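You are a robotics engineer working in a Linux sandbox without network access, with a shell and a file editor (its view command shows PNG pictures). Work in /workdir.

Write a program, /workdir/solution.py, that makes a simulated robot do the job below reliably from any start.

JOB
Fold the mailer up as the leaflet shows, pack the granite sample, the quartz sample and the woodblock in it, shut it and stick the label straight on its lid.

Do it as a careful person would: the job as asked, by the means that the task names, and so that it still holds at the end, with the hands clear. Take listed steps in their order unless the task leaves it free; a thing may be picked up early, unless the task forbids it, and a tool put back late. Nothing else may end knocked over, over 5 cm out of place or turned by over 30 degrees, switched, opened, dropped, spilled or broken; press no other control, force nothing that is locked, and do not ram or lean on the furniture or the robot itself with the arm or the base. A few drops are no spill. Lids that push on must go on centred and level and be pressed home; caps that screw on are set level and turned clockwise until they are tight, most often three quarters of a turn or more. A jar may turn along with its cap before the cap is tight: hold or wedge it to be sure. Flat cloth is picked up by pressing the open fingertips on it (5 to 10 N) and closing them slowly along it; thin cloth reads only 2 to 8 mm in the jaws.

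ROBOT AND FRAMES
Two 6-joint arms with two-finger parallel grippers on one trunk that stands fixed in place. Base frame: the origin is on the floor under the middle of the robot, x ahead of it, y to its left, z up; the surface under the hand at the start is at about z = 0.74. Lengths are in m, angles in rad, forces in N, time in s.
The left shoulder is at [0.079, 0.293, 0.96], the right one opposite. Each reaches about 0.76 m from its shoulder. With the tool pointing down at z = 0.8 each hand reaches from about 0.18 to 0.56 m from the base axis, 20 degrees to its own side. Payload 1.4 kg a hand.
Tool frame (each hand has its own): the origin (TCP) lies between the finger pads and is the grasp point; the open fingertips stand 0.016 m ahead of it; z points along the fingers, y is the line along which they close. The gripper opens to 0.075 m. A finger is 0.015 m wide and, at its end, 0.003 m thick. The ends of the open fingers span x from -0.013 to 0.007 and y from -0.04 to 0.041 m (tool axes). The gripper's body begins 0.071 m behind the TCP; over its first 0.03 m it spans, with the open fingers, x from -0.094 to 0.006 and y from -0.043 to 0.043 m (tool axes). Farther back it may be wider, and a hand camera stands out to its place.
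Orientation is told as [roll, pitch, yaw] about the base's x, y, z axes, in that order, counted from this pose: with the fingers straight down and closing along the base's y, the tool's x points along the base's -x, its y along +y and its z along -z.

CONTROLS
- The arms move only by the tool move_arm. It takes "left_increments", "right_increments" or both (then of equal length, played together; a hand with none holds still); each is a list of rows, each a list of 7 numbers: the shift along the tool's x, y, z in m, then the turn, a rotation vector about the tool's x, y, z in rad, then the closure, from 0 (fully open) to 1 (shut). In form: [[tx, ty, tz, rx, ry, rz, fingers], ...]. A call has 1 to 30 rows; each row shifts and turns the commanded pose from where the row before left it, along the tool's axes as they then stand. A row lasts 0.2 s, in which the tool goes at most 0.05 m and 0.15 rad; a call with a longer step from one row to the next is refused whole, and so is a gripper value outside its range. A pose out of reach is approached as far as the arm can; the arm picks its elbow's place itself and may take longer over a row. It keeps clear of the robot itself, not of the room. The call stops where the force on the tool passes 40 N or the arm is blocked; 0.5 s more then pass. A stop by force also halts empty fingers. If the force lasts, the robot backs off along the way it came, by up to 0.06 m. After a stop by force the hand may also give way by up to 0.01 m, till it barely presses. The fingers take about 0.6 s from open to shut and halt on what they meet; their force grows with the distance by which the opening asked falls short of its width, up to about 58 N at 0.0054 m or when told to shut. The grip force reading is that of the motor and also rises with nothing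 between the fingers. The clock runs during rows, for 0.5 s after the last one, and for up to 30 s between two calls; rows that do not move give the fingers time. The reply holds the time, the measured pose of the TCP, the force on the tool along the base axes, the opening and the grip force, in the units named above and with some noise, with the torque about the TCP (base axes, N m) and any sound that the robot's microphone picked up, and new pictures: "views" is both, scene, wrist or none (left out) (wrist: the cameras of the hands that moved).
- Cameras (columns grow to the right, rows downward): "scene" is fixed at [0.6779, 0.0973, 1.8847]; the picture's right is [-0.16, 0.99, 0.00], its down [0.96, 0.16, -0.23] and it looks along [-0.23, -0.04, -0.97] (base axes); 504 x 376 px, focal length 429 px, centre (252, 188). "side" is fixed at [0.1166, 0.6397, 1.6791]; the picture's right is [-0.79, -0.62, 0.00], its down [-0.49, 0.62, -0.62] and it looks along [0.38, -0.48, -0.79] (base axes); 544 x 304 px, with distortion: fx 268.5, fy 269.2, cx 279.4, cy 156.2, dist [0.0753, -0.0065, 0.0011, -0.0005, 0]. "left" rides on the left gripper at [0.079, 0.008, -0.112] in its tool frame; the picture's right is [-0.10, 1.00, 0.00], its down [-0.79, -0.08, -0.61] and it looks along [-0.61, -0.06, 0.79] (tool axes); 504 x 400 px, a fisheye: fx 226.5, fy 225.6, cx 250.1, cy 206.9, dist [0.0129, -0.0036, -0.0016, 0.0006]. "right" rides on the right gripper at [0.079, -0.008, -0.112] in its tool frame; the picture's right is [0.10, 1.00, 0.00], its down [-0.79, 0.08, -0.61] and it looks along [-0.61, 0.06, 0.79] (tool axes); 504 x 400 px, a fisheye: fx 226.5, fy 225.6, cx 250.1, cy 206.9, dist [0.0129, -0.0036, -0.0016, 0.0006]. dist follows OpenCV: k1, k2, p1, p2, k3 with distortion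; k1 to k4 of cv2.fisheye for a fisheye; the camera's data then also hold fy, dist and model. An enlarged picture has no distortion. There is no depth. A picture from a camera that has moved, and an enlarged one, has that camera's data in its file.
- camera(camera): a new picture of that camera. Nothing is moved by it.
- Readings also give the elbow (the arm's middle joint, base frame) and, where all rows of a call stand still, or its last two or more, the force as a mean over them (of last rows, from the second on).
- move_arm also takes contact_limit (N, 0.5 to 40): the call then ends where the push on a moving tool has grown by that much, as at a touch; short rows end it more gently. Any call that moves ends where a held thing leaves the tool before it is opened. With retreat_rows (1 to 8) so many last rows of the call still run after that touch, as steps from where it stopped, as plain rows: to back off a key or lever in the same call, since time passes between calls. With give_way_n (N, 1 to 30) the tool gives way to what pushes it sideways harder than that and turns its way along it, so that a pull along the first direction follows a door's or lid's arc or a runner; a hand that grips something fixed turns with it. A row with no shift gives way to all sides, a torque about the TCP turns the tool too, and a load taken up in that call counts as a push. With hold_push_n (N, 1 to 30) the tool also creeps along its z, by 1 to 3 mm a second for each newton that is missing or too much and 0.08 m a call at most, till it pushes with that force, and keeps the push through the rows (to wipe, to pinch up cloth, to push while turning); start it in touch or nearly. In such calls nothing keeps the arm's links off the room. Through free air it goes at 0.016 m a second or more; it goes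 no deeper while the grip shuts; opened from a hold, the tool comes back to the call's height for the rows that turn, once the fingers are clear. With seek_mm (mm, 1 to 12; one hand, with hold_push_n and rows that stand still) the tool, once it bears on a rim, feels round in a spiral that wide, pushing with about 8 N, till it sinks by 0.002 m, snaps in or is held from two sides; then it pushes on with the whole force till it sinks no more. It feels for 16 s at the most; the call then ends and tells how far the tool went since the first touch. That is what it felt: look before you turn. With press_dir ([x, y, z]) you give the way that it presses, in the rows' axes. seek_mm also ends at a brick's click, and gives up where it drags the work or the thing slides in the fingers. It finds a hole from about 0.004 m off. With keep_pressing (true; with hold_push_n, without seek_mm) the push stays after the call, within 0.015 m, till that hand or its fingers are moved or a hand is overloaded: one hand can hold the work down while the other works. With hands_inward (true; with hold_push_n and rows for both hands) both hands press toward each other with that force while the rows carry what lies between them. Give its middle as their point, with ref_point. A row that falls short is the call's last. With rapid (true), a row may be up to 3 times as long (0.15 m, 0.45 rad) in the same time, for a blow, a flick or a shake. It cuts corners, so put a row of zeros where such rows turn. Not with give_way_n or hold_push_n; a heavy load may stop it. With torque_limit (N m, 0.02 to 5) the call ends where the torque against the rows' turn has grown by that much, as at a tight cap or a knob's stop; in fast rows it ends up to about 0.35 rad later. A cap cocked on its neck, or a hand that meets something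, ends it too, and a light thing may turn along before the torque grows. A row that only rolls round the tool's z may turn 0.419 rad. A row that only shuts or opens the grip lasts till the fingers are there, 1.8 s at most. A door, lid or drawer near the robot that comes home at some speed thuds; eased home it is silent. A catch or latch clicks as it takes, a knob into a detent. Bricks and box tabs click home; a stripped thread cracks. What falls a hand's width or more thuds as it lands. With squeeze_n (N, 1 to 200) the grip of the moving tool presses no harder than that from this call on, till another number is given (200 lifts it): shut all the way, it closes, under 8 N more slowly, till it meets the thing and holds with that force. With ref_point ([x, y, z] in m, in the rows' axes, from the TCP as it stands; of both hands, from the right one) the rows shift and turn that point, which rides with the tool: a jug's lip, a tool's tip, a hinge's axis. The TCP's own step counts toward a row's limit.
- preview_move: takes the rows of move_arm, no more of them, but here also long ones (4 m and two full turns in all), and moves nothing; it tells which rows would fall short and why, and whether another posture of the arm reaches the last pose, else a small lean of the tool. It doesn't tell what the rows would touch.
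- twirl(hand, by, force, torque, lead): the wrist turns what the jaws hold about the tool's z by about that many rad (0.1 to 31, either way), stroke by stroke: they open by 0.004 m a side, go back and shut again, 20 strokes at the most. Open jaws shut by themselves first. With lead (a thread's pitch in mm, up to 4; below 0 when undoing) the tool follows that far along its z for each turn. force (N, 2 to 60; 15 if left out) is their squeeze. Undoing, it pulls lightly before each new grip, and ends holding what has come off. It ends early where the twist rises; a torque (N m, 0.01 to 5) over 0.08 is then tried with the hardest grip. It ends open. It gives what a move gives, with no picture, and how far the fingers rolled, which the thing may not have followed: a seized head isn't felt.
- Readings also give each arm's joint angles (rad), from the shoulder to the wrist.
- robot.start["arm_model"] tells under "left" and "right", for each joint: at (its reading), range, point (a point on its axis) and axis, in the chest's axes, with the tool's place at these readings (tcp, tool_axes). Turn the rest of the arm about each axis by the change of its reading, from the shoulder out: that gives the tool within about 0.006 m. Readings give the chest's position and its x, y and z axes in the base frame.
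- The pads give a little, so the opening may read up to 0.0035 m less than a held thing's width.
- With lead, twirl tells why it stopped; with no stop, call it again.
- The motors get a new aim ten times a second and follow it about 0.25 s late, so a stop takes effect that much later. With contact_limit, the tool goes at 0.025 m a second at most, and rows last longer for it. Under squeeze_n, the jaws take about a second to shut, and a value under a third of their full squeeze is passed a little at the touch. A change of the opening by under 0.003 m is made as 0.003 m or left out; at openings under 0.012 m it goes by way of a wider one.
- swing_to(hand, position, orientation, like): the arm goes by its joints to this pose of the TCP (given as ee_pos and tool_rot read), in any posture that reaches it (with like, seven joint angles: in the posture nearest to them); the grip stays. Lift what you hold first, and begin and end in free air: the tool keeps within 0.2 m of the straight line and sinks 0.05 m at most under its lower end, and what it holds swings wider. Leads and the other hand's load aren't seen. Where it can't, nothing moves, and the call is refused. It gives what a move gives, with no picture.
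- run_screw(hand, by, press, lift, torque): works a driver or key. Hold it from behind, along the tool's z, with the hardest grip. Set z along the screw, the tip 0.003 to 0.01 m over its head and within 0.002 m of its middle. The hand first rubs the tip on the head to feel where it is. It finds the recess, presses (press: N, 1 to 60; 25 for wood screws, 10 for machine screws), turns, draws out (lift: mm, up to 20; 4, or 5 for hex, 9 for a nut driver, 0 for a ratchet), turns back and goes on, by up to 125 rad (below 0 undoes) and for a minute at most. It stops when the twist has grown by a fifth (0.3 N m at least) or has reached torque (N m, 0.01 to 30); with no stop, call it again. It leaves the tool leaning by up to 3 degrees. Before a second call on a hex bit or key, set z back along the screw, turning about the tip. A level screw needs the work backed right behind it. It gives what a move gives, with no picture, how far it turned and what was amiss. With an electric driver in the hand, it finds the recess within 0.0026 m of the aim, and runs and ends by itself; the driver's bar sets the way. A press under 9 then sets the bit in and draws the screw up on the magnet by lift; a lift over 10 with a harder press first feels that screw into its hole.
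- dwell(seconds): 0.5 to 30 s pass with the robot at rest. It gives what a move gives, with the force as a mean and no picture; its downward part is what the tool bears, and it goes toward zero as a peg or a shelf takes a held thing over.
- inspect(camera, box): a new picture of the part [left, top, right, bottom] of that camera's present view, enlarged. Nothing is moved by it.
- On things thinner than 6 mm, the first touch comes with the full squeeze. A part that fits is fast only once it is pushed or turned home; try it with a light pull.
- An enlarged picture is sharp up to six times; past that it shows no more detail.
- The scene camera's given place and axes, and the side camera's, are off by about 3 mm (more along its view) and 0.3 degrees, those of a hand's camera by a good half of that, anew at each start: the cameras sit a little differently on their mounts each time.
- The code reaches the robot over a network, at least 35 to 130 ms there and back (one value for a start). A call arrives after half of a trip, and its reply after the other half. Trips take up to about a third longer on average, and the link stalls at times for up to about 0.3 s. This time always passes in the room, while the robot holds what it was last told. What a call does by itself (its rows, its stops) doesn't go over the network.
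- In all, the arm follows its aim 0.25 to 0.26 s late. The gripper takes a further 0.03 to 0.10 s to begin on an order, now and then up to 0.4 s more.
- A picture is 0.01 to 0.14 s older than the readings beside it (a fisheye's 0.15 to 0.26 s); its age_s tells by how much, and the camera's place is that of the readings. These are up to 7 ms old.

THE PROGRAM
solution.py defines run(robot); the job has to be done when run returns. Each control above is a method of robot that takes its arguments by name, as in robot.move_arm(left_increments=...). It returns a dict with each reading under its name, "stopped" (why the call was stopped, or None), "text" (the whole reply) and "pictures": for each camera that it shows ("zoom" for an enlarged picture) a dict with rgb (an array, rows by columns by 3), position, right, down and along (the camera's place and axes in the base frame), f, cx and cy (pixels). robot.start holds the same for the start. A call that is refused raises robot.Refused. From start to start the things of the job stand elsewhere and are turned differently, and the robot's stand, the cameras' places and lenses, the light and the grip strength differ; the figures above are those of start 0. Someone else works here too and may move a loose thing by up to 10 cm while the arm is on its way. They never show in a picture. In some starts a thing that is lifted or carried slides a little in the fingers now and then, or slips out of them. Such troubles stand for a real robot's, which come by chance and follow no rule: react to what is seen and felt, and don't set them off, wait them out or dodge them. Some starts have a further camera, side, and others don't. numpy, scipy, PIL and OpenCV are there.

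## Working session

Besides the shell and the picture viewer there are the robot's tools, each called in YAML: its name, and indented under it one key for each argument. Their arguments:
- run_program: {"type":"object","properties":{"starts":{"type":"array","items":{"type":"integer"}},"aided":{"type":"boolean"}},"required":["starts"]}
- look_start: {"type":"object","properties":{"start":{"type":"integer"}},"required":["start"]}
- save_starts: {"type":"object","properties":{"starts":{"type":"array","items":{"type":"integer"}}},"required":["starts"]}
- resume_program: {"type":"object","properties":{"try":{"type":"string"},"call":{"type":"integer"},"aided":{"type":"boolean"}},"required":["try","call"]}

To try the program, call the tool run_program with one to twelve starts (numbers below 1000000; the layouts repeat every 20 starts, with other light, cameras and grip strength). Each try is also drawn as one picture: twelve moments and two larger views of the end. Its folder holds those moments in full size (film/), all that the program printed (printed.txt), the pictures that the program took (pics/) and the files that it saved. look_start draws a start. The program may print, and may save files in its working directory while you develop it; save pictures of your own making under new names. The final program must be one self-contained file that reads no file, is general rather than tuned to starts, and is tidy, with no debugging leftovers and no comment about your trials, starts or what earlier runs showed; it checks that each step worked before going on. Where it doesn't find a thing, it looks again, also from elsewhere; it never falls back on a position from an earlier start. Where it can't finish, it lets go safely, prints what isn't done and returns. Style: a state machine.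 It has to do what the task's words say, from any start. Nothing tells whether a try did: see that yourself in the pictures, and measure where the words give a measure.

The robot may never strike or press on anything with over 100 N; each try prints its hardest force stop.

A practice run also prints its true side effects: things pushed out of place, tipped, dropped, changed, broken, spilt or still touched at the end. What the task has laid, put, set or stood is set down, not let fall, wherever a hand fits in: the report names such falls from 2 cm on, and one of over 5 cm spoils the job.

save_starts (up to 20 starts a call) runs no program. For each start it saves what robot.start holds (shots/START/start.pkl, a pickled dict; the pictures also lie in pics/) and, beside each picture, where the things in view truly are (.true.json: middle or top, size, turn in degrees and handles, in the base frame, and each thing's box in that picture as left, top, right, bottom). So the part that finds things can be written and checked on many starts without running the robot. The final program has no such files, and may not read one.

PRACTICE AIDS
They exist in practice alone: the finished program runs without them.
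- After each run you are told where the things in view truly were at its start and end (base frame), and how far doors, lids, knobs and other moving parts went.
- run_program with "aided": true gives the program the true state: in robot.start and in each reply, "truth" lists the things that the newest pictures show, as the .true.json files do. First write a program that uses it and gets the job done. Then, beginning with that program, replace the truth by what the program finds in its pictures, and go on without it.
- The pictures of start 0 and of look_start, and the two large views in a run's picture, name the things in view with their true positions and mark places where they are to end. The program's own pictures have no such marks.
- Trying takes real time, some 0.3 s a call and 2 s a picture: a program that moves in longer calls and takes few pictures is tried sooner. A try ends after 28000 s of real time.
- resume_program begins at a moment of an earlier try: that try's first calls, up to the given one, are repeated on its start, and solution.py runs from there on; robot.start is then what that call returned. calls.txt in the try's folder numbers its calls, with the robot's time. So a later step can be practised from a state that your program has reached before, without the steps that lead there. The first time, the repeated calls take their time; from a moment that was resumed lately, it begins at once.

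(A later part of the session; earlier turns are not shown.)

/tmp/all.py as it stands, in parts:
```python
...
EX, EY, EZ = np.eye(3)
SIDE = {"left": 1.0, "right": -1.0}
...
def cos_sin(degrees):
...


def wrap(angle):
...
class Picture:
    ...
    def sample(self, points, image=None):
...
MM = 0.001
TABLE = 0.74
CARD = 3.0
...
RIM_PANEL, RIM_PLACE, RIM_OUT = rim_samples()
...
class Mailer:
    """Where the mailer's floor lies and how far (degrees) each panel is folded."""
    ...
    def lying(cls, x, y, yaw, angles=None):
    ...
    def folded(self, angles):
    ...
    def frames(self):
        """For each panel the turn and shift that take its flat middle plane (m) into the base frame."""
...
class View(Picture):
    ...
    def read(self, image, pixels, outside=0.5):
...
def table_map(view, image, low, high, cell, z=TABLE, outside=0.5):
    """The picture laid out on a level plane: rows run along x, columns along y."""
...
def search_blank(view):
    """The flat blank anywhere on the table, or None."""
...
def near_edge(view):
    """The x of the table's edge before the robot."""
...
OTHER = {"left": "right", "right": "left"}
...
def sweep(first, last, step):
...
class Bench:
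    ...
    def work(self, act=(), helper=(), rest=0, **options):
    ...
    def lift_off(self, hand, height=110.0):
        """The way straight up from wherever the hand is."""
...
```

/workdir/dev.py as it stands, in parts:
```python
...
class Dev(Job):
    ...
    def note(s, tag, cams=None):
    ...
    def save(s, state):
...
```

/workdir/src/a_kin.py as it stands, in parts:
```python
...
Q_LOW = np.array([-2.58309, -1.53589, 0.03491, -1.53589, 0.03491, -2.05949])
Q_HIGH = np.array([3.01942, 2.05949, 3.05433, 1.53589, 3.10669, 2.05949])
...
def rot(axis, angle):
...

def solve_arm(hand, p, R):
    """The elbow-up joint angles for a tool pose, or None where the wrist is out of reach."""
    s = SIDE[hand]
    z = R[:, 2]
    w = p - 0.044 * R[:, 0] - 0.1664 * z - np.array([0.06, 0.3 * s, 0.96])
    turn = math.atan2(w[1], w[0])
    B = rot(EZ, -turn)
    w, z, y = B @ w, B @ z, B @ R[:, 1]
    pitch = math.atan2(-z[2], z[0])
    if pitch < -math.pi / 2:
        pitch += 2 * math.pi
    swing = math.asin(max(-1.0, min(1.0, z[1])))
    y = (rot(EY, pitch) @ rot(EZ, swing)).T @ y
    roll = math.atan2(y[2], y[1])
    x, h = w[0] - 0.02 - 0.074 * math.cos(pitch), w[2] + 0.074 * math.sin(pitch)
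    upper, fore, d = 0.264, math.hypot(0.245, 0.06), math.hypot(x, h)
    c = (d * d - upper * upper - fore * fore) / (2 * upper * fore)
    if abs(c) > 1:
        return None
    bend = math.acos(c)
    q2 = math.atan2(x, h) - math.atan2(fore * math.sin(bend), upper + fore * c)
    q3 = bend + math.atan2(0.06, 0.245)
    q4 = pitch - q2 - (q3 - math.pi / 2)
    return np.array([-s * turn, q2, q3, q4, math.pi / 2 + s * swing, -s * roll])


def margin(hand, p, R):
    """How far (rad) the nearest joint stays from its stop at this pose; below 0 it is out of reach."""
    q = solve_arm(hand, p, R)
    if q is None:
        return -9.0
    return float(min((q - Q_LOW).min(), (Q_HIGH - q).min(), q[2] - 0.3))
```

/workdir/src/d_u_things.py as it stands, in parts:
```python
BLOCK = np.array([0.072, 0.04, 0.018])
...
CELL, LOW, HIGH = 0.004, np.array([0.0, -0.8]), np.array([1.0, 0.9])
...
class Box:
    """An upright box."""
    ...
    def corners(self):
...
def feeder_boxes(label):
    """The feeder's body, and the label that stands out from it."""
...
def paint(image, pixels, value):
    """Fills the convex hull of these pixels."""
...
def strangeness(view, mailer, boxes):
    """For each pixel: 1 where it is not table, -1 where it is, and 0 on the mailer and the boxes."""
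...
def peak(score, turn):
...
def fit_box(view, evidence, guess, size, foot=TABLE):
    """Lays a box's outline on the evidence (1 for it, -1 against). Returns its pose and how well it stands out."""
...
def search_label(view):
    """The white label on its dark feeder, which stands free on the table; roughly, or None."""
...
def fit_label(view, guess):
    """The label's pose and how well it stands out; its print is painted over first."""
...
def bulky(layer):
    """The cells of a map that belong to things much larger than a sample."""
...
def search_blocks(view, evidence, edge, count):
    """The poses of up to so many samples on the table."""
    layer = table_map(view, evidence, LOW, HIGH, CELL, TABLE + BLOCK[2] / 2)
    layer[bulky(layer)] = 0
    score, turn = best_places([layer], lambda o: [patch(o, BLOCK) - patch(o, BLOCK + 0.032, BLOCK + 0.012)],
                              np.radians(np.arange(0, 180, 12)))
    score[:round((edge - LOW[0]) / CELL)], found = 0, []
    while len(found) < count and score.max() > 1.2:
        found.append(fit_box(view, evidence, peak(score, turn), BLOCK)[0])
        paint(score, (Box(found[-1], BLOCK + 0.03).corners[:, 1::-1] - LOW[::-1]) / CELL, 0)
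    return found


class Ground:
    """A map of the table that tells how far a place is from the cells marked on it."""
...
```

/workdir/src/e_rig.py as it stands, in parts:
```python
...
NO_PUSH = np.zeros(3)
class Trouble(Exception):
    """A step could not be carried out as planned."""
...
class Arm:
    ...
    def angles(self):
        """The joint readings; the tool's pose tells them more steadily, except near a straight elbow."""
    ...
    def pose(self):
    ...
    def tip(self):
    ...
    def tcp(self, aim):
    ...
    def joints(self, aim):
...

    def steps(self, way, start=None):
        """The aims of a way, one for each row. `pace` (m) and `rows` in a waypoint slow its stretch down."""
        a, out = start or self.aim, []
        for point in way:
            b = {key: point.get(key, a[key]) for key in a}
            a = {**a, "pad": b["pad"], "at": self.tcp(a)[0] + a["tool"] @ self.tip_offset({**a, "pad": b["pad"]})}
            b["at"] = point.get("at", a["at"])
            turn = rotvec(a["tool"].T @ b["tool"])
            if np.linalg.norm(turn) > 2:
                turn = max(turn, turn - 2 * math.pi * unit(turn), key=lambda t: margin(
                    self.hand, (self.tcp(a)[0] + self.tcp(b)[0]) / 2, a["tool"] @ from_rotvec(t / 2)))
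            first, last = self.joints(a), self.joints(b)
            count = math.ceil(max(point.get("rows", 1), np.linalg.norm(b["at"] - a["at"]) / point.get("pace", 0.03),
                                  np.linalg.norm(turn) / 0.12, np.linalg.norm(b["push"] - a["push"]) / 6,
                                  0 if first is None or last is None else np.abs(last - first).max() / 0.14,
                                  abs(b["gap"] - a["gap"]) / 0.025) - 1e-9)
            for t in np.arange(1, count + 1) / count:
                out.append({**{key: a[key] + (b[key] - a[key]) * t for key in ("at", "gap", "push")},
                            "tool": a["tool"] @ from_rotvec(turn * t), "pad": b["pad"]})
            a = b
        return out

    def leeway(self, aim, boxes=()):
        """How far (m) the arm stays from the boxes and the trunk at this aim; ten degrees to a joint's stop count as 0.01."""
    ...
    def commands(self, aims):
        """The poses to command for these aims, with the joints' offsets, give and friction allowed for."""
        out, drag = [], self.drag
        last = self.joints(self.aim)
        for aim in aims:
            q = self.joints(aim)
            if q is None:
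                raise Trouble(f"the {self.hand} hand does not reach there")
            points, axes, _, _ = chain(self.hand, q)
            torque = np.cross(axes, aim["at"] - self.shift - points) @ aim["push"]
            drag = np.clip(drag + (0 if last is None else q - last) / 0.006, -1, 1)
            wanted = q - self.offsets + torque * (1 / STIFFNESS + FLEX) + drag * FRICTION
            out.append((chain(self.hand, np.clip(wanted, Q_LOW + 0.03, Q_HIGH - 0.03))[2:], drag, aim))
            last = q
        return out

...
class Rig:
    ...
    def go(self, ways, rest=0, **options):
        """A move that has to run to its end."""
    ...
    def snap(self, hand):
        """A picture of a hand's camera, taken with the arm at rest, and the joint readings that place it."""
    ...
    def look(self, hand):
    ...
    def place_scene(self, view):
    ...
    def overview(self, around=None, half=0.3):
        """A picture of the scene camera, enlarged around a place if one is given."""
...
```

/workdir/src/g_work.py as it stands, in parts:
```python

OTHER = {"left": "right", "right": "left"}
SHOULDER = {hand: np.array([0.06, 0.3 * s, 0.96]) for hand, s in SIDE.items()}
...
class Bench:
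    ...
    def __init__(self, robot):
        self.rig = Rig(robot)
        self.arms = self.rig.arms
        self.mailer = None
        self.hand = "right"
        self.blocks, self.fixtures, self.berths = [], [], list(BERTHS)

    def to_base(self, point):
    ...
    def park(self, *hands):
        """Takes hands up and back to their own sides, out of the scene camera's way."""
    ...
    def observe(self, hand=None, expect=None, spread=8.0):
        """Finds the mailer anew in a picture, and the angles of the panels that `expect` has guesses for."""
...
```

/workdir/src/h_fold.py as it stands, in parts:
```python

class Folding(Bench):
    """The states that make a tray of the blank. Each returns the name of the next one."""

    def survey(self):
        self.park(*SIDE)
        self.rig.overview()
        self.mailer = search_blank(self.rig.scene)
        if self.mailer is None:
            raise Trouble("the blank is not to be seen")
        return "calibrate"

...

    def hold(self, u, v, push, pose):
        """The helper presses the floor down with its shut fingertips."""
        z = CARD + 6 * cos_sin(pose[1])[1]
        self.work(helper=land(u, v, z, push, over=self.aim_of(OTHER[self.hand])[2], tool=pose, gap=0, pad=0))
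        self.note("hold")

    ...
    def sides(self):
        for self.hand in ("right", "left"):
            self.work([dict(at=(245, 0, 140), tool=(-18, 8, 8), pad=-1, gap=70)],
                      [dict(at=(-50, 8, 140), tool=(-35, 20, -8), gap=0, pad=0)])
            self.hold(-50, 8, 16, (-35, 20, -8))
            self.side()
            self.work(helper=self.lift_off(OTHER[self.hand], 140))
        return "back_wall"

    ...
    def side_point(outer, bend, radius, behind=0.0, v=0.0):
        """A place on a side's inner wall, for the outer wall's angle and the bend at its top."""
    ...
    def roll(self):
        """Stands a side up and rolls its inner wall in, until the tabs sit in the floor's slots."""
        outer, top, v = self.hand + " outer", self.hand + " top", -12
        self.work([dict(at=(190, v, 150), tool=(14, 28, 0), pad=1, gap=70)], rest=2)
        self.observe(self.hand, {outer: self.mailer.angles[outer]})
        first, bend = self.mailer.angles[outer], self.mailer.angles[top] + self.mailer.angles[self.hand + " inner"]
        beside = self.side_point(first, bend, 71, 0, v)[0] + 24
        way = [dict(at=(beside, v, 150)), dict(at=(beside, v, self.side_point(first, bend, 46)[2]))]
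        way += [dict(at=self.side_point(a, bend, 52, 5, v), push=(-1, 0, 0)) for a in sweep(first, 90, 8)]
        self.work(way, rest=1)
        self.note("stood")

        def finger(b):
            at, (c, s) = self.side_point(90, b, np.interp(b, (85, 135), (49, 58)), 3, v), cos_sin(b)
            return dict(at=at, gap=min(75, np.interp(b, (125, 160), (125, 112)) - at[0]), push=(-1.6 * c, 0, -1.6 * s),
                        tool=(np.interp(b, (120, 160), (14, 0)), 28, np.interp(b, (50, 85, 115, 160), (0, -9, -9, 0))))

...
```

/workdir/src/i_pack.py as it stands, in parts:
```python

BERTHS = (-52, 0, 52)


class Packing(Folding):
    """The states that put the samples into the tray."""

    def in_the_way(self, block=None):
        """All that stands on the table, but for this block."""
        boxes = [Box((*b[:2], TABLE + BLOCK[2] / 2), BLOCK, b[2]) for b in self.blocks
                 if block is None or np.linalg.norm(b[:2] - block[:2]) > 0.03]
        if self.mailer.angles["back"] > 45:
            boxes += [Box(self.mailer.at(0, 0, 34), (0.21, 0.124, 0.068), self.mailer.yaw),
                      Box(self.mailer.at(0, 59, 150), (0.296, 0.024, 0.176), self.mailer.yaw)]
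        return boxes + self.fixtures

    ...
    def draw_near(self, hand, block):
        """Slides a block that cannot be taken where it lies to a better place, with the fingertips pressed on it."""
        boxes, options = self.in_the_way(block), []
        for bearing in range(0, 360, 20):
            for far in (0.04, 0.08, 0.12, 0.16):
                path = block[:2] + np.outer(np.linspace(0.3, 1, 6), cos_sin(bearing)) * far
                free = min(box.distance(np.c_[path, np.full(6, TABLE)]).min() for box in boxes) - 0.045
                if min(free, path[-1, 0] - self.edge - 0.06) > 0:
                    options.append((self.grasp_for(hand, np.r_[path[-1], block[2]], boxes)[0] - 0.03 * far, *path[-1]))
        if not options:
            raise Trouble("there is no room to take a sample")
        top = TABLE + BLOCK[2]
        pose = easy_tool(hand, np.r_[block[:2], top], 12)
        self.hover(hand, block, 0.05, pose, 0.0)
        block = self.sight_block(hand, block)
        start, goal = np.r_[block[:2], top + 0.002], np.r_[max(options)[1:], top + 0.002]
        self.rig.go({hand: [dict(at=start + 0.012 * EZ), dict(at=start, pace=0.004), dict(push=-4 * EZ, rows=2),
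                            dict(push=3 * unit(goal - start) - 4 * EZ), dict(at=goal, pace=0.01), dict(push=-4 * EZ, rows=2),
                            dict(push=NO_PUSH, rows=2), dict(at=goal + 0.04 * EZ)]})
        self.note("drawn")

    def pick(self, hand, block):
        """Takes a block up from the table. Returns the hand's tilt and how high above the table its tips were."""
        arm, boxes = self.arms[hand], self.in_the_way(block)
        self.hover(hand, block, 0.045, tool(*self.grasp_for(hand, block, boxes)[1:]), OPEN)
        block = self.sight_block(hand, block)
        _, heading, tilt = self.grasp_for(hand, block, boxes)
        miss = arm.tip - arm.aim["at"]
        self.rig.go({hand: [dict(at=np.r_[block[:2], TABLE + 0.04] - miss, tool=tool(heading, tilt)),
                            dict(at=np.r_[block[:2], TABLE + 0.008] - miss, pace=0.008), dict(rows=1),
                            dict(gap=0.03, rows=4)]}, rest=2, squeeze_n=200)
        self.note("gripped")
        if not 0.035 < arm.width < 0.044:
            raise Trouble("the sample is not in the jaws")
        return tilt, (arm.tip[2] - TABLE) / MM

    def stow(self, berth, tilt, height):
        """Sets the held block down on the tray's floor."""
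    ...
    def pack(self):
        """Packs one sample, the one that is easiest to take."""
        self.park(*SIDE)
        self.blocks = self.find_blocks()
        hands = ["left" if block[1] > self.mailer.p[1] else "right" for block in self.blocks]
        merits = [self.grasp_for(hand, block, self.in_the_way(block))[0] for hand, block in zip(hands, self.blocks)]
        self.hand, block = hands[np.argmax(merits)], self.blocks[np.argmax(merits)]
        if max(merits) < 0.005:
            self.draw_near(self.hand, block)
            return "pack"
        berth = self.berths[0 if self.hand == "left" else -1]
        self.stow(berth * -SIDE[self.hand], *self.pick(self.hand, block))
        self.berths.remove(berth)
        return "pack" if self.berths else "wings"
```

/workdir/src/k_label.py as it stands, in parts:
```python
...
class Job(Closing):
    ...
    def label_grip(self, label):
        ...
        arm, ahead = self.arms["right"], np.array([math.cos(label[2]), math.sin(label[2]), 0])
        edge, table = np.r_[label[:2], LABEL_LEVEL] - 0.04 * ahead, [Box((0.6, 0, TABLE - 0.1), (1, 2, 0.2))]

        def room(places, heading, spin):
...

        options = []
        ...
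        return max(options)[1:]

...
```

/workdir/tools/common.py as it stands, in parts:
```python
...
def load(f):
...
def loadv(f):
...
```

```bash
cd /workdir; python - <<'E'
s=open('/workdir/src/h_fold.py').read()
i,j=s.index("    def survey(self):"),s.index("    def hold(self")
s=s[:i]+s[j:]
s=s.replace("class Folding(Bench):","class Folding(Arranging):").replace('"""The states that make a tray of the blank. Each returns the name of the next one."""','"""The states that make a tray of the blank."""')
s=s.replace('''            self.work(helper=self.lift_off(OTHER[self.hand], 140))
        return "back_wall"''','''            self.work(helper=self.lift_off(OTHER[self.hand], 140))
        return "to_last_place"''')
s=s.replace('''tool=(14, 28, 0), pad=1, gap=70)], rest=2)''','''tool=(14, 28, 0), pad=1, gap=24)], rest=2)''')
s=s.replace('''way += [dict(at=self.side_point(a, bend, 52, 5, v), push=(-1, 0, 0)) for a in sweep(first, 90, 8)]''','''way += [dict(at=self.side_point(a, bend, 52, 5, v), push=(-1, 0, 0), gap=np.interp(a, (55, 85), (24, 70)))
                for a in sweep(first, 90, 8)]''')
open('/workdir/src/h_fold.py','w').write(s)

s=open('/workdir/src/e_rig.py').read()
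s=s.replace('''    def steps(self, way, start=None):''','''    def eased(self, aim):
        """The aim with the tool turned about its tips just so far that the joints stay off their stops."""
        def room(R):
            p, _ = self.tcp({**aim, "tool": R})
            return margin(self.hand, p - self.shift, R, self.offsets)

        R = aim["tool"]
        for _ in range(40):
            if room(R) > 0.04:
                break
            R = max((R @ rot(axis, turn) for axis in np.eye(3) for turn in (-0.01, 0.01)), key=room)
        return {**aim, "tool": R}

    def steps(self, way):''').replace("a, out = start or self.aim, []","a, out = self.aim, []")
s=s.replace('''        for aim in aims:
            q = self.joints(aim)''','''        for aim in map(self.eased, aims):
            q = self.joints(aim)''')
open('/workdir/src/e_rig.py','w').write(s)

s=open('/workdir/src/a_kin.py').read()
s=s.replace('''def solve_arm(hand, p, R):
    """The elbow-up joint angles for a tool pose, or None where the wrist is out of reach."""''','''def solve_arm(hand, p, R):
    """The elbow-up joint angles for a tool pose. Out of reach, the elbow comes out bent the wrong way."""''')
s=s.replace('''    if abs(c) > 1:
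        return None
    bend = math.acos(c)
    q2 = math.atan2(x, h) - math.atan2(fore * math.sin(bend), upper + fore * c)''','''    bend = math.acos(max(c, -1)) if c < 1 else 1 - c
    q2 = math.atan2(x, h) - math.atan2(fore * math.sin(bend), upper + fore * math.cos(bend))''')
i=s.index("def margin")
s=s[:i]+'''def margin(hand, p, R, offsets=0.0):
    """How far (rad) the nearest joint stays from its stop at this pose; below 0 it is out of reach."""
    q = solve_arm(hand, p, R)
    return float(min((q - offsets - Q_LOW).min(), (Q_HIGH - q + offsets).min(), q[2] - 0.3))
'''
open('/workdir/src/a_kin.py','w').write(s)
E
grep -n "is None\|is not None" src/*.py
```

```text
src/b_cam.py:55:        return cv2.remap(self.rgb if image is None else image, uv[..., 0], uv[..., 1], cv2.INTER_LINEAR)
src/e_rig.py:67:        return q if q is not None and np.abs(q - read).max() < 0.03 else read
src/e_rig.py:131:                                  0 if first is None or last is None else np.abs(last - first).max() / 0.14,
src/e_rig.py:156:            if q is None:
src/e_rig.py:160:            drag = np.clip(drag + (0 if last is None else q - last) / 0.006, -1, 1)
src/e_rig.py:269:        if around is None or self.scene is None:
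src/i_pack.py:12:                 if block is None or np.linalg.norm(b[:2] - block[:2]) > 0.03]
```

```bash
cd /workdir; python - <<'E'
s=open('/workdir/src/e_rig.py').read()
s=s.replace("return q if q is not None and np.abs(q - read).max() < 0.03 else read","return q if np.abs(q - read).max() < 0.03 else read")
s=s.replace("0 if first is None or last is None else np.abs(last - first).max() / 0.14,","np.abs(last - first).max() / 0.14,")
s=s.replace("            if q is None:\n","            if q[2] < 0.1:\n").replace("(0 if last is None else q - last)","(q - last)")
open('/workdir/src/e_rig.py','w').write(s)

s=open('/workdir/src/g_work.py').read()
s=s.replace('''        self.blocks, self.fixtures, self.berths = [], [], list(BERTHS)
''','''        self.blocks, self.berths = [], list(BERTHS)
''').replace('''OTHER = {"left"''','''BERTHS = (-52, 0, 52)
OTHER = {"left"''')
open('/workdir/src/g_work.py','w').write(s)
E
cat > src/g_x_arrange.py <<'E'


STRAIGHT = -math.pi / 2
RIM = RIM_PLACE[::7] * MM


def room_taken(marks, widths):
    """Points (m) all over the room that the hands take low beside the mailer, which is so wide (mm) at these v."""
    return np.array([(u, v) for v in sweep(marks[0], marks[-1], 10)
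                     for u in np.linspace(-1, 1, 17) * np.interp(v, marks, widths)]) * MM


ROOM_TO_BEND = room_taken((-140, -50, -40, 75, 80, 160), (215, 205, 283, 307, 212, 219))
ROOM_TO_FOLD = room_taken((-140, -50, -40, 20, 30, 140), (145, 145, 235, 235, 150, 150))
ROOM_TO_PRY = room_taken((-30, 30), (262, 262))


def laid_out(points, mailer):
    return mailer.p[:2] + points @ mailer.R[:2, :2].T


def hub_of(mailer):
    """The pose of the flat blank's middle."""
    return np.r_[mailer.at(0, 47, 0)[:2], mailer.yaw]


def around_hub(hub, angles=None):
    return Mailer.lying(*(hub[:2] - rot(EZ, hub[2])[:2, 1] * 47 * MM), hub[2], angles)


class Arranging(Bench):
    """The states that find everything and bring the blank to where it can be folded. Each returns the next one's name."""

    def survey(self):
        self.mailer = search_blank(self.look_over()[0])
        if self.mailer is None:
            raise Trouble("the blank is not to be seen")
        return "calibrate"

    def calibrate(self):
        scene, shots = self.look_over(self.mailer.at(0, 47, 0), 0.33)[1], []
        for hand, s in SIDE.items():
            x, y, _ = self.mailer.at(0, 47, 0) - SHOULDER[hand]
            bearing = np.clip(-s * math.degrees(math.atan2(y, x)), 0, 42)
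            for swing, heading, tilt, lean, far, z in (
                    (-10, -40, 10, 0, 0.32, 0.84), (0, -15, 30, -20, 0.46, 0.81), (5, 15, 10, 18, 0.38, 0.80),
                    (-10, 60, 30, 0, 0.41, 0.81), (16, 60, 8, -15, 0.35, 0.80), (0, 10, 20, 0, 0.33, 0.84)):
                out = np.array(cos_sin(-s * (bearing + swing))) * min(far, math.hypot(x, y) + 0.04)
                pose = tool(-s * (bearing + swing + heading), tilt, -s * lean)
                self.rig.go({hand: [dict(at=np.r_[SHOULDER[hand][:2] + out, z], tool=pose, gap=0.0)]}, rest=2)
                shots.append((hand, *self.rig.snap(hand)))
            self.park(hand)
        self.mailer, used = self.rig.calibrate(shots, scene, self.mailer)
        if used < 3:
            raise Trouble("the hand cameras do not find the blank")
        self.edge = near_edge(self.rig.place_scene(self.rig.scene))
        return "plan"

    def look_over(self, around=None, half=0.3):
        """The scene with both arms swung aside, and an enlarged part of it if a place is given."""
        self.park(*SIDE)
        self.rig.go({hand: [dict(at=np.array([0.12, 0.52 * s, 0.93]), tool=tool(72 * s))] for hand, s in SIDE.items()}, rest=1)
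        views = [self.rig.overview()] + ([] if around is None else [self.rig.overview(around, half)])
        self.park(*SIDE)
        return views

    def take_stock(self):
        """Finds the feeder, the samples that are still outside, and the free part of the table."""
        view = self.look_over()[0]
        label = search_label(view)
        if label is None:
            raise Trouble("the label is not to be seen")
        self.label = fit_label(view, label)[0]
        self.feeder = feeder_boxes(self.label)
        evidence = strangeness(view, self.mailer, self.feeder)
        self.blocks = search_blocks(view, evidence, self.edge, len(self.berths))
        if len(self.blocks) < len(self.berths):
            raise Trouble("a sample is not to be seen")
        taken = bulky(table_map(view, evidence, LOW, HIGH, CELL))
        taken[:round((self.edge + 0.05 - LOW[0]) / CELL)] = False
        taken[:round((0.1 - LOW[0]) / CELL)] = True
        self.taken = taken
        self.ground = Ground(taken, [box.corners for box in self.feeder])

    def best_place(self, points, xs, ys, turns=(0,)):
        """The mailer's pose nearest to the handiest one at which these points stay clear of everything fixed."""
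        def cost(x, y, turn):
            room = self.ground.room(laid_out(points, Mailer.lying(x, y, STRAIGHT + turn))).min()
            return 30 * max(0.02 - room, 0) + abs(y - 0.05) + 2 * abs(x - xs[0]) + 0.5 * abs(turn)

        x, y, turn = min(itertools.product(xs, ys, turns), key=lambda pose: cost(*pose))
        return Mailer.lying(x, y, STRAIGHT + turn)

    def route(self, goal):
        """The poses, one for each stroke, by which the blank gets to the goal clear of everything fixed."""
        start, end, options = hub_of(self.mailer), hub_of(goal), []
        for turn in wrap(end[2] - start[2]) + np.array([0, -2, 2]) * math.pi:
            if abs(turn) < 4.2:
                last = np.r_[end[:2], start[2] + turn]
                options += [[start, last]] + [
                    [start, *(np.array([x, y, start[2] + share * turn]) for share in shares), last]
                    for x in np.arange(self.edge + 0.14, 0.51, 0.02) for y in np.arange(-0.1, 0.26, 0.02)
                    for shares in ((0,), (0.5,), (1,), (0, 1))]

        def strokes(legs):
            return np.concatenate([legs[:1]] + [np.linspace(a, b, 1 + math.ceil(max(
                abs(b[2] - a[2]) / 0.7, np.linalg.norm(b[:2] - a[:2]) / 0.15, 0.1)))[1:] for a, b in zip(legs, legs[1:])])

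        def cost(hubs):
            fine = np.linspace(hubs[:-1], hubs[1:], 6)[1:].reshape(-1, 3)
            spots = (fine[:, 0] + 1j * fine[:, 1])[:, None] + np.exp(1j * fine[:, 2:]) * ((RIM - (0, 47 * MM)) @ (1, 1j))
            room = self.ground.room(np.stack([spots.real, spots.imag], -1)).min(1)
            overhang = np.maximum(self.edge - 0.05 - spots.real.min(1), 0)
            return (10 * np.maximum(0.02 - room, 0) + overhang).sum() + 0.1 * len(hubs) + np.abs(np.diff(hubs[:, :2], axis=0)).sum()

        return [around_hub(hub) for hub in min(map(strokes, options), key=cost)[1:]]

    def plan(self):
        """Chooses where the front wall, the ears and sides, and all the rest are folded, and the way there."""
        self.take_stock()
        lanes = np.arange(0, 0.095, 0.01)
        self.last_place = self.best_place(np.r_[RIM, ROOM_TO_FOLD], [0.395], lanes)
        self.middle_place = self.best_place(np.r_[RIM, ROOM_TO_BEND], [0.395, 0.382, 0.37], np.arange(0, 0.165, 0.01), (0, -0.07, -0.14))
        if self.middle_place.p[1] <= lanes[-1] and abs(self.middle_place.yaw - STRAIGHT) < 0.01 and self.middle_place.p[0] > 0.38:
            self.last_place = self.middle_place
        edge_x = self.edge + 0.122 - np.clip(self.edge - 0.175, 0.016, 0.026)
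        self.strokes = self.route(self.best_place(RIM, [edge_x], lanes))
        passed = [self.mailer, *self.strokes, self.middle_place, self.last_place]
        outlines = [laid_out(RIM, around_hub(hub_of(a) + t * np.r_[hub_of(b)[:2] - hub_of(a)[:2], wrap(b.yaw - a.yaw)]))
                    for a, b in zip(passed, passed[1:]) for t in np.linspace(0, 1, 7)]
        self.zone = Ground(np.zeros_like(self.taken), outlines + [laid_out(ROOM_TO_PRY, self.middle_place)])
        return "clear"

    def clear(self):
        """Slides one sample out of the blank's and the hands' way."""
        in_way = [b for b in self.blocks if self.zone.room(Box(b, BLOCK).corners).min() < 0.006]
        if not in_way:
            return "to_edge"
        merit, block, goal = max((self.better_place(block, self.zone) for block in in_way), key=lambda option: option[0])
        if goal is None:
            raise Trouble("there is no room for a sample")
        self.drag(block, goal)
        self.take_stock()
        return "clear"

    def in_the_way(self, block, tray=None):
        """The table and all that stands on it, but for this block."""
        boxes = [Box((0.6, 0, 0), (0.9, 2, 0.1), TABLE - 0.115), *self.feeder] + [Box(b, BLOCK) for b in self.others(block)]
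        if tray:
            boxes += [Box((*tray.p[:2], tray.yaw), (0.21, 0.124, 0.068)),
                      Box((*tray.at(0, 59, 0)[:2], tray.yaw), (0.296, 0.024, 0.176), TABLE + 0.062)]
        return boxes

    def others(self, block):
        return [b for b in self.blocks if np.linalg.norm(b[:2] - block[:2]) > 0.03]

    @staticmethod
    def hand_for(block):
        return "left" if block[1] > 0.05 else "right"

    def grasp_for(self, block, boxes):
        """The best way to take a block by its long sides: its merit, the heading and the tilt."""
        arm, options = self.arms[self.hand_for(block)], []
        for heading in math.degrees(block[2]) + np.array([0, 180]):
            for tilt in (30, 37):
                aims = [dict(at=np.r_[block[:2], TABLE + z], tool=tool(heading, tilt), pad=0, gap=0.07) for z in (0.007, 0.05, 0.1)]
                options.append((min(0.02, *(arm.leeway(aim, boxes) for aim in aims)) - tilt * 1e-4, heading, tilt))
        return max(options)

    def better_place(self, block, zone=None):
        """Where a block can be slid to so that it is out of the zone and easy to take: merit, the block, the place."""
        panels = [p + RIM_PLACE[RIM_PANEL == n] @ R[:, :2].T * MM for n, (R, p) in enumerate(self.mailer.frames().values())]
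        ground = Ground(self.taken, [box.corners for box in self.feeder] + [Box(b, BLOCK).corners for b in self.others(block)]
                        + [points for points in panels if points[:, 2].min() < TABLE + 0.03])
        rim, boxes = Box(block, BLOCK).corners[::2], self.in_the_way(block, self.last_place)
        rim = np.r_[rim, (rim + rim[[1, 3, 0, 2]]) / 2]
        best = (-np.inf, block, None)
        for bearing, far in itertools.product(range(0, 360, 15), np.arange(0.03, 0.25, 0.03)):
            shift = np.array([*cos_sin(bearing), 0]) * far
            room = ground.room(rim + np.outer(np.linspace(0, 1, 9), shift)[:, None]).min(1)
            free = min(room[-1] - 0.012, (rim + shift)[:, 0].min() - self.edge - 0.012, room.min() - min(room[0] - 0.003, 0.008),
                       zone.room(rim + shift).min() - 0.018 if zone else 1)
            if free >= 0 and 0.2 < np.linalg.norm((block + shift - SHOULDER[self.hand_for(block)])[:2]) < 0.56:
                merit = max(self.grasp_for(block + shift, boxes)[0], -0.03) - 0.04 * far + 0.2 * min(room[-1], 0.04)
                best = max(best, (merit, block, block + shift), key=lambda option: option[0])
        return best

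    def hover(self, hand, spot, height, pose, gap):
        arm = self.arms[hand]
        self.rig.go({hand: [dict(at=np.r_[arm.aim["at"][:2], max(arm.aim["at"][2], TABLE + 0.11)], push=NO_PUSH),
                            dict(at=np.r_[spot[:2], TABLE + 0.11], tool=pose, gap=gap, pad=0),
                            dict(at=np.r_[spot[:2], TABLE + height])]}, rest=2)

    def sight_block(self, hand, block):
        """The block as the hand's camera finds it from above."""
        view = self.rig.look(hand)
        seen, clearness = fit_box(view, strangeness(view, self.mailer, self.feeder), block, BLOCK)
        if clearness < 0.5 or np.linalg.norm(seen[:2] - block[:2]) > 0.025:
            raise Trouble("the sample no longer lies where it was")
        return seen

    def drag(self, block, goal):
        """Slides a block with the fingertips pressed on its top."""
        hand, boxes = self.hand_for(block), self.in_the_way(block, self.mailer if self.mailer.angles["back"] > 45 else None)
        spots = [np.r_[p[:2], TABLE + z] for p in np.linspace(block, goal, 4) for z in (0.02, 0.1)]
        x, y, _ = (block + goal) / 2 - SHOULDER[hand]

        def merit(swing, tilt):
            pose = tool(math.degrees(math.atan2(y, x)) + swing, tilt)
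            room = min(self.arms[hand].leeway(dict(at=at, tool=pose, pad=0, gap=0), boxes) for at in spots)
            return min(room, 0.02) - 1e-4 * tilt - 3e-5 * abs(swing)

        swing, tilt = max(itertools.product((0, -30, 30, -60, 60), (8, 18, 27, 35, 42)), key=lambda pose: merit(*pose))
        self.hover(hand, block, 0.05, tool(math.degrees(math.atan2(y, x)) + swing, tilt), 0.0)
        start = self.sight_block(hand, block)
        count = math.ceil(np.linalg.norm(goal[:2] - start[:2]) / 0.01)
        self.slide({hand: np.linspace(*(np.r_[p[:2], TABLE + BLOCK[2] + 0.002] for p in (start, goal)), count + 1)})

    def slide(self, paths):
        """Sets fingertips down at the starts of their paths and draws them along; what they lag is made up for."""
        self.rig.go({hand: [dict(at=path[0] + 0.014 * EZ)] for hand, path in paths.items()}, rest=2)
        ways = {}
        for hand, path in paths.items():
            miss = (self.arms[hand].tip - self.arms[hand].aim["at"]) * (1, 1, 0)
            ways[hand] = [dict(at=path[0] - miss, pace=0.004), dict(push=-5 * EZ, rows=2)]
            for before, at in zip(path, path[1:]):
                step = at - before
                ways[hand].append(dict(at=at, push=2.5 * step / (np.linalg.norm(step) + 0.002) - 5 * EZ))
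        self.rig.go(ways, rest=1)
        self.note("slid")
        for _ in range(3):
            short = {hand: (path[-1] - self.arms[hand].tip) * (1, 1, 0) for hand, path in paths.items()}
            if max(map(np.linalg.norm, short.values())) < 0.004:
                break
            self.rig.go({hand: [dict(at=self.arms[hand].aim["at"] + 1.3 * short[hand], rows=2)] for hand in paths}, rest=1)
            self.note("slid")
        self.rig.go({hand: [dict(at=np.r_[self.arms[hand].tip[:2], path[-1][2]], push=NO_PUSH, rows=2),
                            dict(at=np.r_[self.arms[hand].tip[:2], TABLE + 0.1])] for hand, path in paths.items()}, rest=1)

    def stroke(self, goal):
        """Slides and turns the mailer to a pose close by, with a fingertip of each hand pressed on it."""
        start, turn = hub_of(self.mailer), wrap(goal.yaw - self.mailer.yaw)
        end = np.r_[hub_of(goal)[:2], start[2] + turn]
        count = math.ceil(max(abs(turn) / 0.06, np.linalg.norm(end[:2] - start[:2]) / 0.012, 3))
        poses = [around_hub(hub, self.mailer.angles) for hub in np.linspace(start, end, count + 1)]
        spots = [(70, 25)]
        if self.mailer.angles["right outer"] < 20:
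            spots += [(140, 20), (70, 90), (65, 190), (0, 200)]
        if self.mailer.angles["front"] < 5:
            spots += [(75, -30), (70, -90), (0, -85)]
        paths = [np.array([pose.at(s * u, v, CARD + 1) for pose in poses]) for u, v in spots for s in (-1, 1)]

        def merit(left, right):
            reach = max(np.linalg.norm(path - SHOULDER[hand], axis=1).max() for hand, path in zip(SIDE, (left, right)))
            nearest = min(left[:, 0].min(), right[:, 0].min())
            return min((left - right)[:, 1].min() - 0.14, 0.62 - reach, 2 * (nearest - self.edge - 0.02), nearest - 0.21)

        chosen = dict(zip(SIDE, max(itertools.product(paths, paths), key=lambda pair: merit(*pair))))
        ways = {}
        for hand, path in chosen.items():
            far = np.linalg.norm((path - SHOULDER[hand])[:, :2], axis=1).max()
            at = self.arms[hand].aim["at"]
            ways[hand] = [dict(at=np.r_[at[:2], max(at[2], TABLE + 0.1)]),
                          dict(at=np.r_[path[0][:2], max(at[2], TABLE + 0.1)], gap=0.0, pad=0,
                               tool=tool(-15 * SIDE[hand], np.interp(far, (0.36, 0.6), (5, 38))))]
        self.rig.go(ways)
        self.slide(chosen)
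        self.mailer, self.hand = poses[-1], "right"
        self.observe("right")

    def place(self, goal):
        for _ in range(4):
            if abs(wrap(goal.yaw - self.mailer.yaw)) < 0.05 and np.linalg.norm(goal.p - self.mailer.p) < 0.008:
                return
            self.stroke(goal)
        if abs(wrap(goal.yaw - self.mailer.yaw)) > 0.12 or np.linalg.norm(goal.p - self.mailer.p) > 0.02:
            raise Trouble("the mailer does not slide to its place")

    def to_edge(self):
        for goal in self.strokes[:-1]:
            self.stroke(goal)
        self.place(self.strokes[-1])
        return "front_wall"

    def to_middle(self):
        self.place(self.middle_place)
        return "ears"

    def to_last_place(self):
        self.place(self.last_place)
        return "back_wall"
E
python - <<'E'
s=open('/workdir/src/i_pack.py').read()
i,j=s.index("    def in_the_way"),s.index("    def pick(")
s=s[:i]+s[j:]
s=s.replace("BERTHS = (-52, 0, 52)\n\n\n","").replace("\n\n\n\nclass","\n\nclass")
s=s.replace("self.in_the_way(block)\n","self.in_the_way(block, self.mailer)\n").replace("self.grasp_for(hand, block, boxes)","self.grasp_for(block, boxes)")
i=s.index("        self.park(*SIDE)\n        self.blocks")
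s=s[:i]+'''        self.take_stock()
        merits = [self.grasp_for(block, self.in_the_way(block, self.mailer))[0] for block in self.blocks]
        block = self.blocks[np.argmax(merits)]
        self.hand = self.hand_for(block)
        if max(merits) < 0.003:
            _, block, goal = max(map(self.better_place, self.blocks), key=lambda option: option[0])
            if goal is None:
                raise Trouble("there is no room to take a sample")
            self.drag(block, goal)
            return "pack"
        berth = self.berths[0 if self.hand == "left" else -1]
        self.stow(berth * -SIDE[self.hand], *self.pick(self.hand, block))
        self.berths.remove(berth)
        return "pack" if self.berths else "wings"
'''
open('/workdir/src/i_pack.py','w').write(s)
s=open('/workdir/src/d_u_things.py').read()
s=s.replace('''        found.append(fit_box(view, evidence, peak(score, turn), BLOCK)[0])
        paint(score, (Box(found[-1], BLOCK + 0.03).corners[:, 1::-1] - LOW[::-1]) / CELL, 0)
''','''        guess = peak(score, turn)
        paint(score, (Box(guess, BLOCK + 0.03).corners[:, 1::-1] - LOW[::-1]) / CELL, 0)
        block, clearness = fit_box(view, evidence, guess, BLOCK)
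        if clearness > 0.5:
            found.append(block)
''')
open('/workdir/src/d_u_things.py','w').write(s)
s=open('/workdir/src/k_label.py').read()
s=s.replace("[Box((0.6, 0, TABLE - 0.1), (1, 2, 0.2))]","[Box((0.6, 0, 0), (1, 2, 0.2), TABLE - 0.2)]")
open('/workdir/src/k_label.py','w').write(s)
E
head -5 src/i_pack.py
```

```text
class Packing(Folding):
    """The states that put the samples into the tray."""
```

```bash
cd /workdir; cat > tools/plan.py <<'E'
"""plan.py [starts]: the planner on recorded scene pictures -> view/a.png"""
exec(open('/workdir/tools/common.py').read())
import time
RUN={i:'047_start%d'%i for i in [1,4,6,7,9,10,11,13,15,16,17,19]};RUN.update({2:'014_start2',3:'015_start3',5:'014_start5',8:'014_start8',12:'014_start12',18:'014_start18'})
class R0: start=pickle.load(open('/workdir/shots/2/start.pkl','rb'))
class P(Job):
    def look_over(s,*a): return [s.view]
    def take_stock(s):
        if not s.blocks: super().take_stock()
    def drag(s,b,g):
        s.drags.append((b,g));s.blocks=[g if x is b else x for x in s.blocks]
        class Stop(Exception): pass
        def hover(hand,spot,h,pose,gap):
            bx=s.in_the_way(b);s.msg+=' lee%.0f'%(1000*min(s.arms[hand].leeway(dict(at=np.r_[p[:2],.76],tool=pose,pad=0,gap=0),bx) for p in (b,g)));raise Stop
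        s.hover=hover
        try: super().drag(b,g)
        except Stop: pass
S=400;starts=[int(a) for a in sys.argv[1:]] or sorted(RUN);M=Image.new('RGB',(4*S*13//10,-(-len(starts)//4)*S*8//10))
for k,i in enumerate(starts):
    j=P(R0);j.drags=[];j.msg=''
    f=glob.glob('/workdir/runs/%s/pics/002_scene.png'%RUN[i]) if i in RUN else glob.glob('/workdir/shots/%d/pics/*scene.png'%i)
    j.view=loadv(f[0]);j.mailer=search_blank(j.view);j.edge=near_edge(j.view);t0=time.time()
    Y,X=np.meshgrid(0.72-np.arange(S*13//10)/S,0.9-np.arange(S*8//10)/S)
    im=Image.fromarray(j.view.sample(np.stack([X,Y,np.full_like(X,0.74)],-1)));d=ImageDraw.Draw(im)
    px=lambda p:((0.72-p[1])*S,(0.9-p[0])*S)
    try:
        st=j.plan();t1=time.time()-t0
        rooms=[j.ground.room(laid_out(RIM,around_hub(h))).min() for a,b in zip([j.mailer]+j.strokes,j.strokes) for h in np.linspace(hub_of(a),np.r_[hub_of(b)[:2],a.yaw+wrap(b.yaw-a.yaw)],8)[1:]]
        j.msg+='strokes %d room %.0f A(%.3f %.2f %.0f) %.0f B %.2f %.0f'%(len(j.strokes),min(rooms)*1000,*j.middle_place.p[:2],math.degrees(j.middle_place.yaw)+90,j.ground.room(laid_out(np.r_[RIM,ROOM_TO_BEND],j.middle_place)).min()*1000,j.last_place.p[1],j.ground.room(laid_out(np.r_[RIM,ROOM_TO_FOLD],j.last_place)).min()*1000)
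        while st=='clear' and len(j.drags)<7: st=j.clear()
        j.msg+=' drags %d merits %s'%(len(j.drags),[round(1000*j.grasp_for(b,j.in_the_way(b,j.last_place))[0]) for b in j.blocks])
    except Trouble as e: j.msg+=' TROUBLE %s'%e
    print(i,j.msg,'%.1f/%.1fs'%(t1,time.time()-t0))
    if hasattr(j,'zone'):
        z=np.abs(j.zone.room(np.stack([X,Y],-1)))<0.0045;a=np.array(im);a[z]=(255,255,0);a[np.abs(j.ground.room(np.stack([X,Y],-1)))<0.0045]=(255,0,255);im=Image.fromarray(a);d=ImageDraw.Draw(im)
        d.line([px(hub_of(m)) for m in [j.mailer]+j.strokes],fill=(255,0,0),width=2)
        for m in j.strokes: d.line([px(hub_of(m)),px(m.at(0,120,0))],fill=(0,0,0))
        for p in laid_out(RIM,j.middle_place): d.point(px(p),fill=(0,255,255))
    for b,g in j.drags: d.line([px(b),px(g)],fill=(0,255,0))
    for b in j.blocks: d.polygon([px(p) for p in Box(b,BLOCK).corners[[0,2,6,4]]],outline=(0,255,0))
    d.text((3,3),str(i),fill=(0,255,0));M.paste(im,(k%4*im.width,k//4*im.height))
M.save('/workdir/view/a.png')
E
python tools/plan.py
```

```text
1 strokes 1 room 42 A(0.395 0.08 -8) 24 B 0.05 22 drags 0 merits [15, -27, 15] 1.6/1.6sTraceback (most recent call last):
  File "/workdir/tools/plan.py", line 22, in <module>
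    j.view=loadv(f[0]);j.mailer=search_blank(j.view);j.edge=near_edge(j.view);t0=time.time()
                 ~^^^
IndexError: list index out of range
```

```bash
cd /workdir; ls runs/014_start2/pics | head -12 | tr '\n' ' '; sed -i "s#f=glob.glob('/workdir/runs/%s/pics/002_scene.png'%RUN\[i\])#f=sorted(glob.glob('/workdir/runs/%s/pics/*_scene.png'%RUN[i]))[1:]#" tools/plan.py; python tools/plan.py
```

```text
000_left.json 000_left.png 000_right.json 000_right.png 000_scene.json 000_scene.png 000_side.json 000_side.png 005_left.json 005_left.png 008_left.json 008_left.png 1 strokes 1 room 42 A(0.395 0.08 -8) 24 B 0.05 22 drags 0 merits [15, -27, 15] 1.6/1.6sTraceback (most recent call last):
  File "/workdir/tools/plan.py", line 22, in <module>
    j.view=loadv(f[0]);j.mailer=search_blank(j.view);j.edge=near_edge(j.view);t0=time.time()
                 ~^^^
IndexError: list index out of range
```

View /workdir/view/a.png

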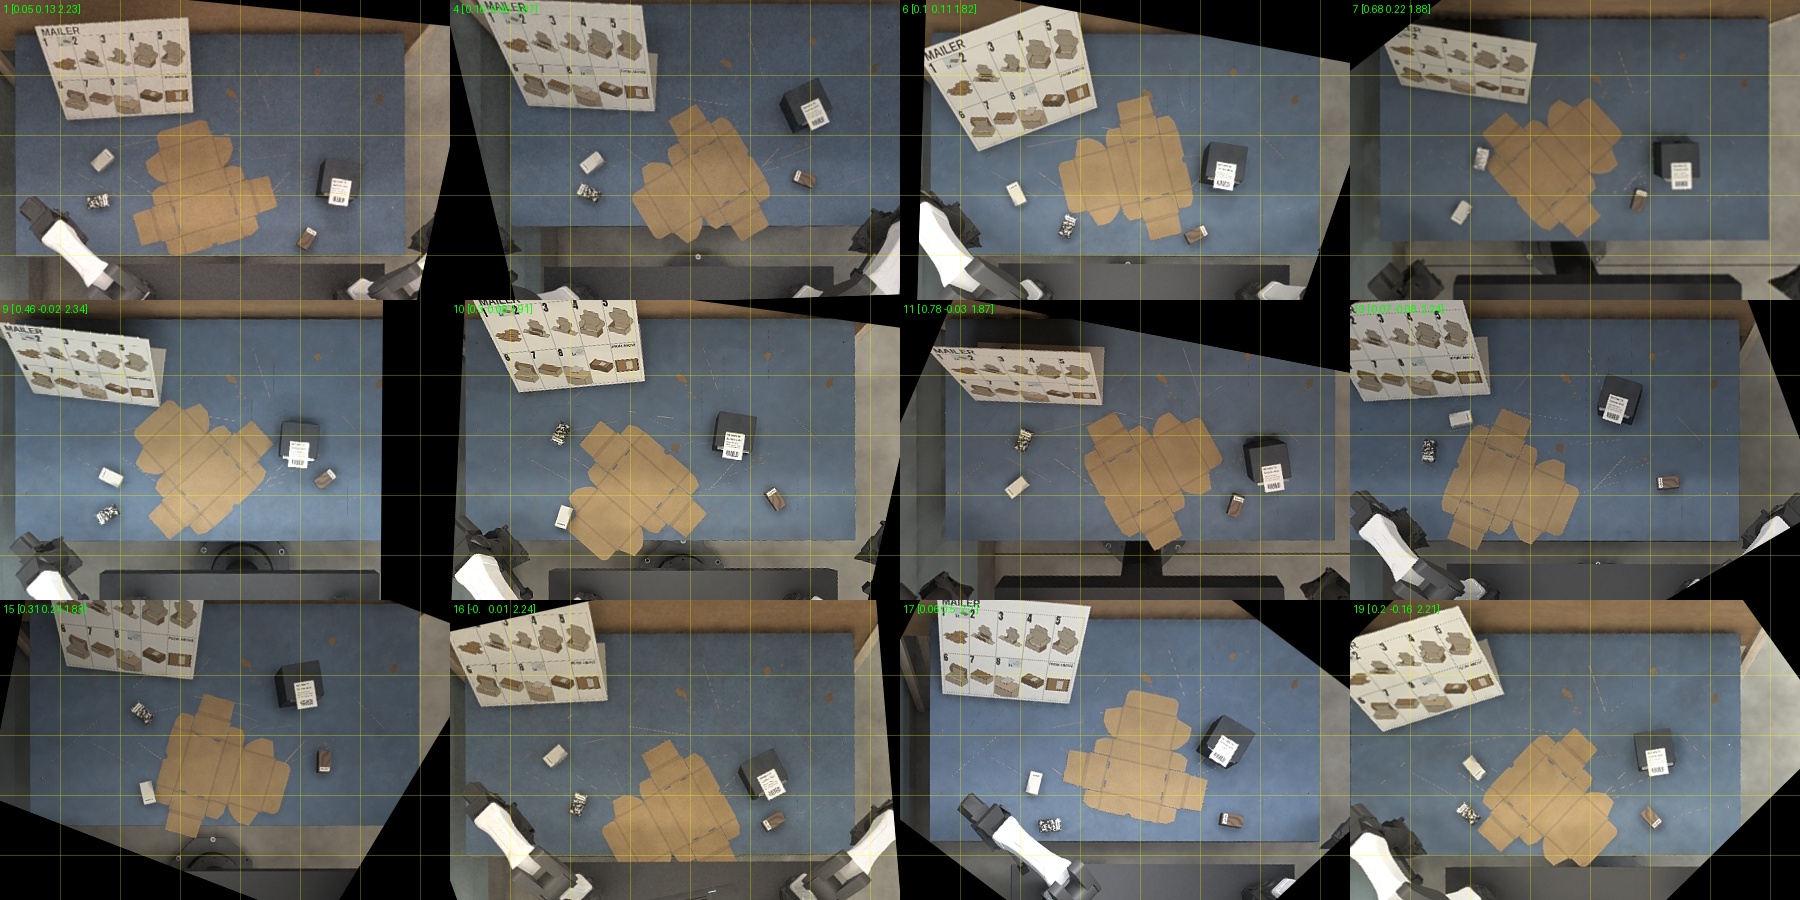

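```bash
cd /workdir; for i in 0 2 3 5 8 12 14 18; do echo $i $(ls runs/*_start$i/pics/00[1-4]_scene.png 2>/dev/null | tail -1); done; sed -i "s#^RUN={i:'047_start%d'%i for i in \[1,4,6,7,9,10,11,13,15,16,17,19\]};.*#RUN={i:'047_start%d'%i for i in [1,4,6,7,9,10,11,13,15,16,17,19]}#; s#or sorted(RUN)#or sorted([*RUN,0,2,3,12,14,18])#" tools/plan.py; python tools/plan.py && echo ok
```

```text
0
2 runs/017_start2/pics/002_scene.png
3
5
8
12
14
18 runs/017_start18/pics/002_scene.png
0 strokes 2 room -20 A(0.395 0.00 0) -20 B 0.00 -12 lee1 drags 1 merits [15, 15, 15] 1.7/2.1s
1 strokes 1 room 42 A(0.395 0.08 -8) 24 B 0.05 22 drags 0 merits [15, -27, 15] 1.6/1.6s
2 strokes 2 room -40 A(0.395 0.16 0) -9 B 0.09 -31 TROUBLE there is no room for a sample 1.5/1.5s
3 strokes 1 room 30 A(0.395 0.05 0) 42 B 0.05 42 lee-1 drags 1 merits [15, 15, 15] 1.5/1.6s
4 strokes 6 room 14 A(0.395 0.01 0) 28 B 0.01 28 drags 0 merits [15, 15, 15] 1.7/1.7s
6 strokes 4 room 16 A(0.370 0.12 -8) 11 B 0.05 8 lee1 lee1 lee1 drags 3 merits [15, 15, 15] 1.6/2.5s
7 strokes 2 room 59 A(0.395 0.12 0) 24 B 0.05 29 lee1 lee1 drags 2 merits [15, 15, 15] 1.5/2.1s
9 strokes 2 room 13 A(0.395 0.12 0) 23 B 0.05 24 drags 0 merits [15, -2, 15] 1.5/1.6s
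10 strokes 5 room 16 A(0.370 0.14 -8) 20 B 0.09 14 lee-1 lee1 drags 2 merits [15, 15, 15] 1.8/2.3s
11 strokes 2 room 44 A(0.395 0.04 0) 20 B 0.04 20 drags 0 merits [15, 15, 15] 1.5/1.5s
12 strokes 1 room -28 A(0.395 0.08 -4) -23 B 0.00 8 lee1 drags 1 merits [15, 15, 15] 1.5/1.8s
13 strokes 4 room 22 A(0.395 0.10 0) 22 B 0.09 17 TROUBLE there is no room for a sample 1.5/1.6s
14 strokes 4 room -20 A(0.395 0.14 0) 8 B 0.06 -4 lee-1 TROUBLE there is no room for a sample 1.8/2.0s
15 strokes 4 room 20 A(0.395 0.05 0) 74 B 0.05 74 lee1 drags 1 merits [15, -9, 15] 1.5/1.8s
16 strokes 5 room 33 A(0.382 0.16 0) 22 B 0.08 20 lee1 drags 1 merits [2, 15, 15] 1.6/1.8s
17 strokes 1 room 29 A(0.395 0.10 0) 20 B 0.05 50 lee1 lee1 drags 2 merits [15, 15, 15] 1.5/2.0s
18  TROUBLE a sample is not to be seen 1.5/1.4s
19 strokes 4 room 28 A(0.395 0.16 0) 22 B 0.07 20 lee1 lee1 lee1 drags 3 merits [15, 15, 15] 1.9/3.4s
ok
```

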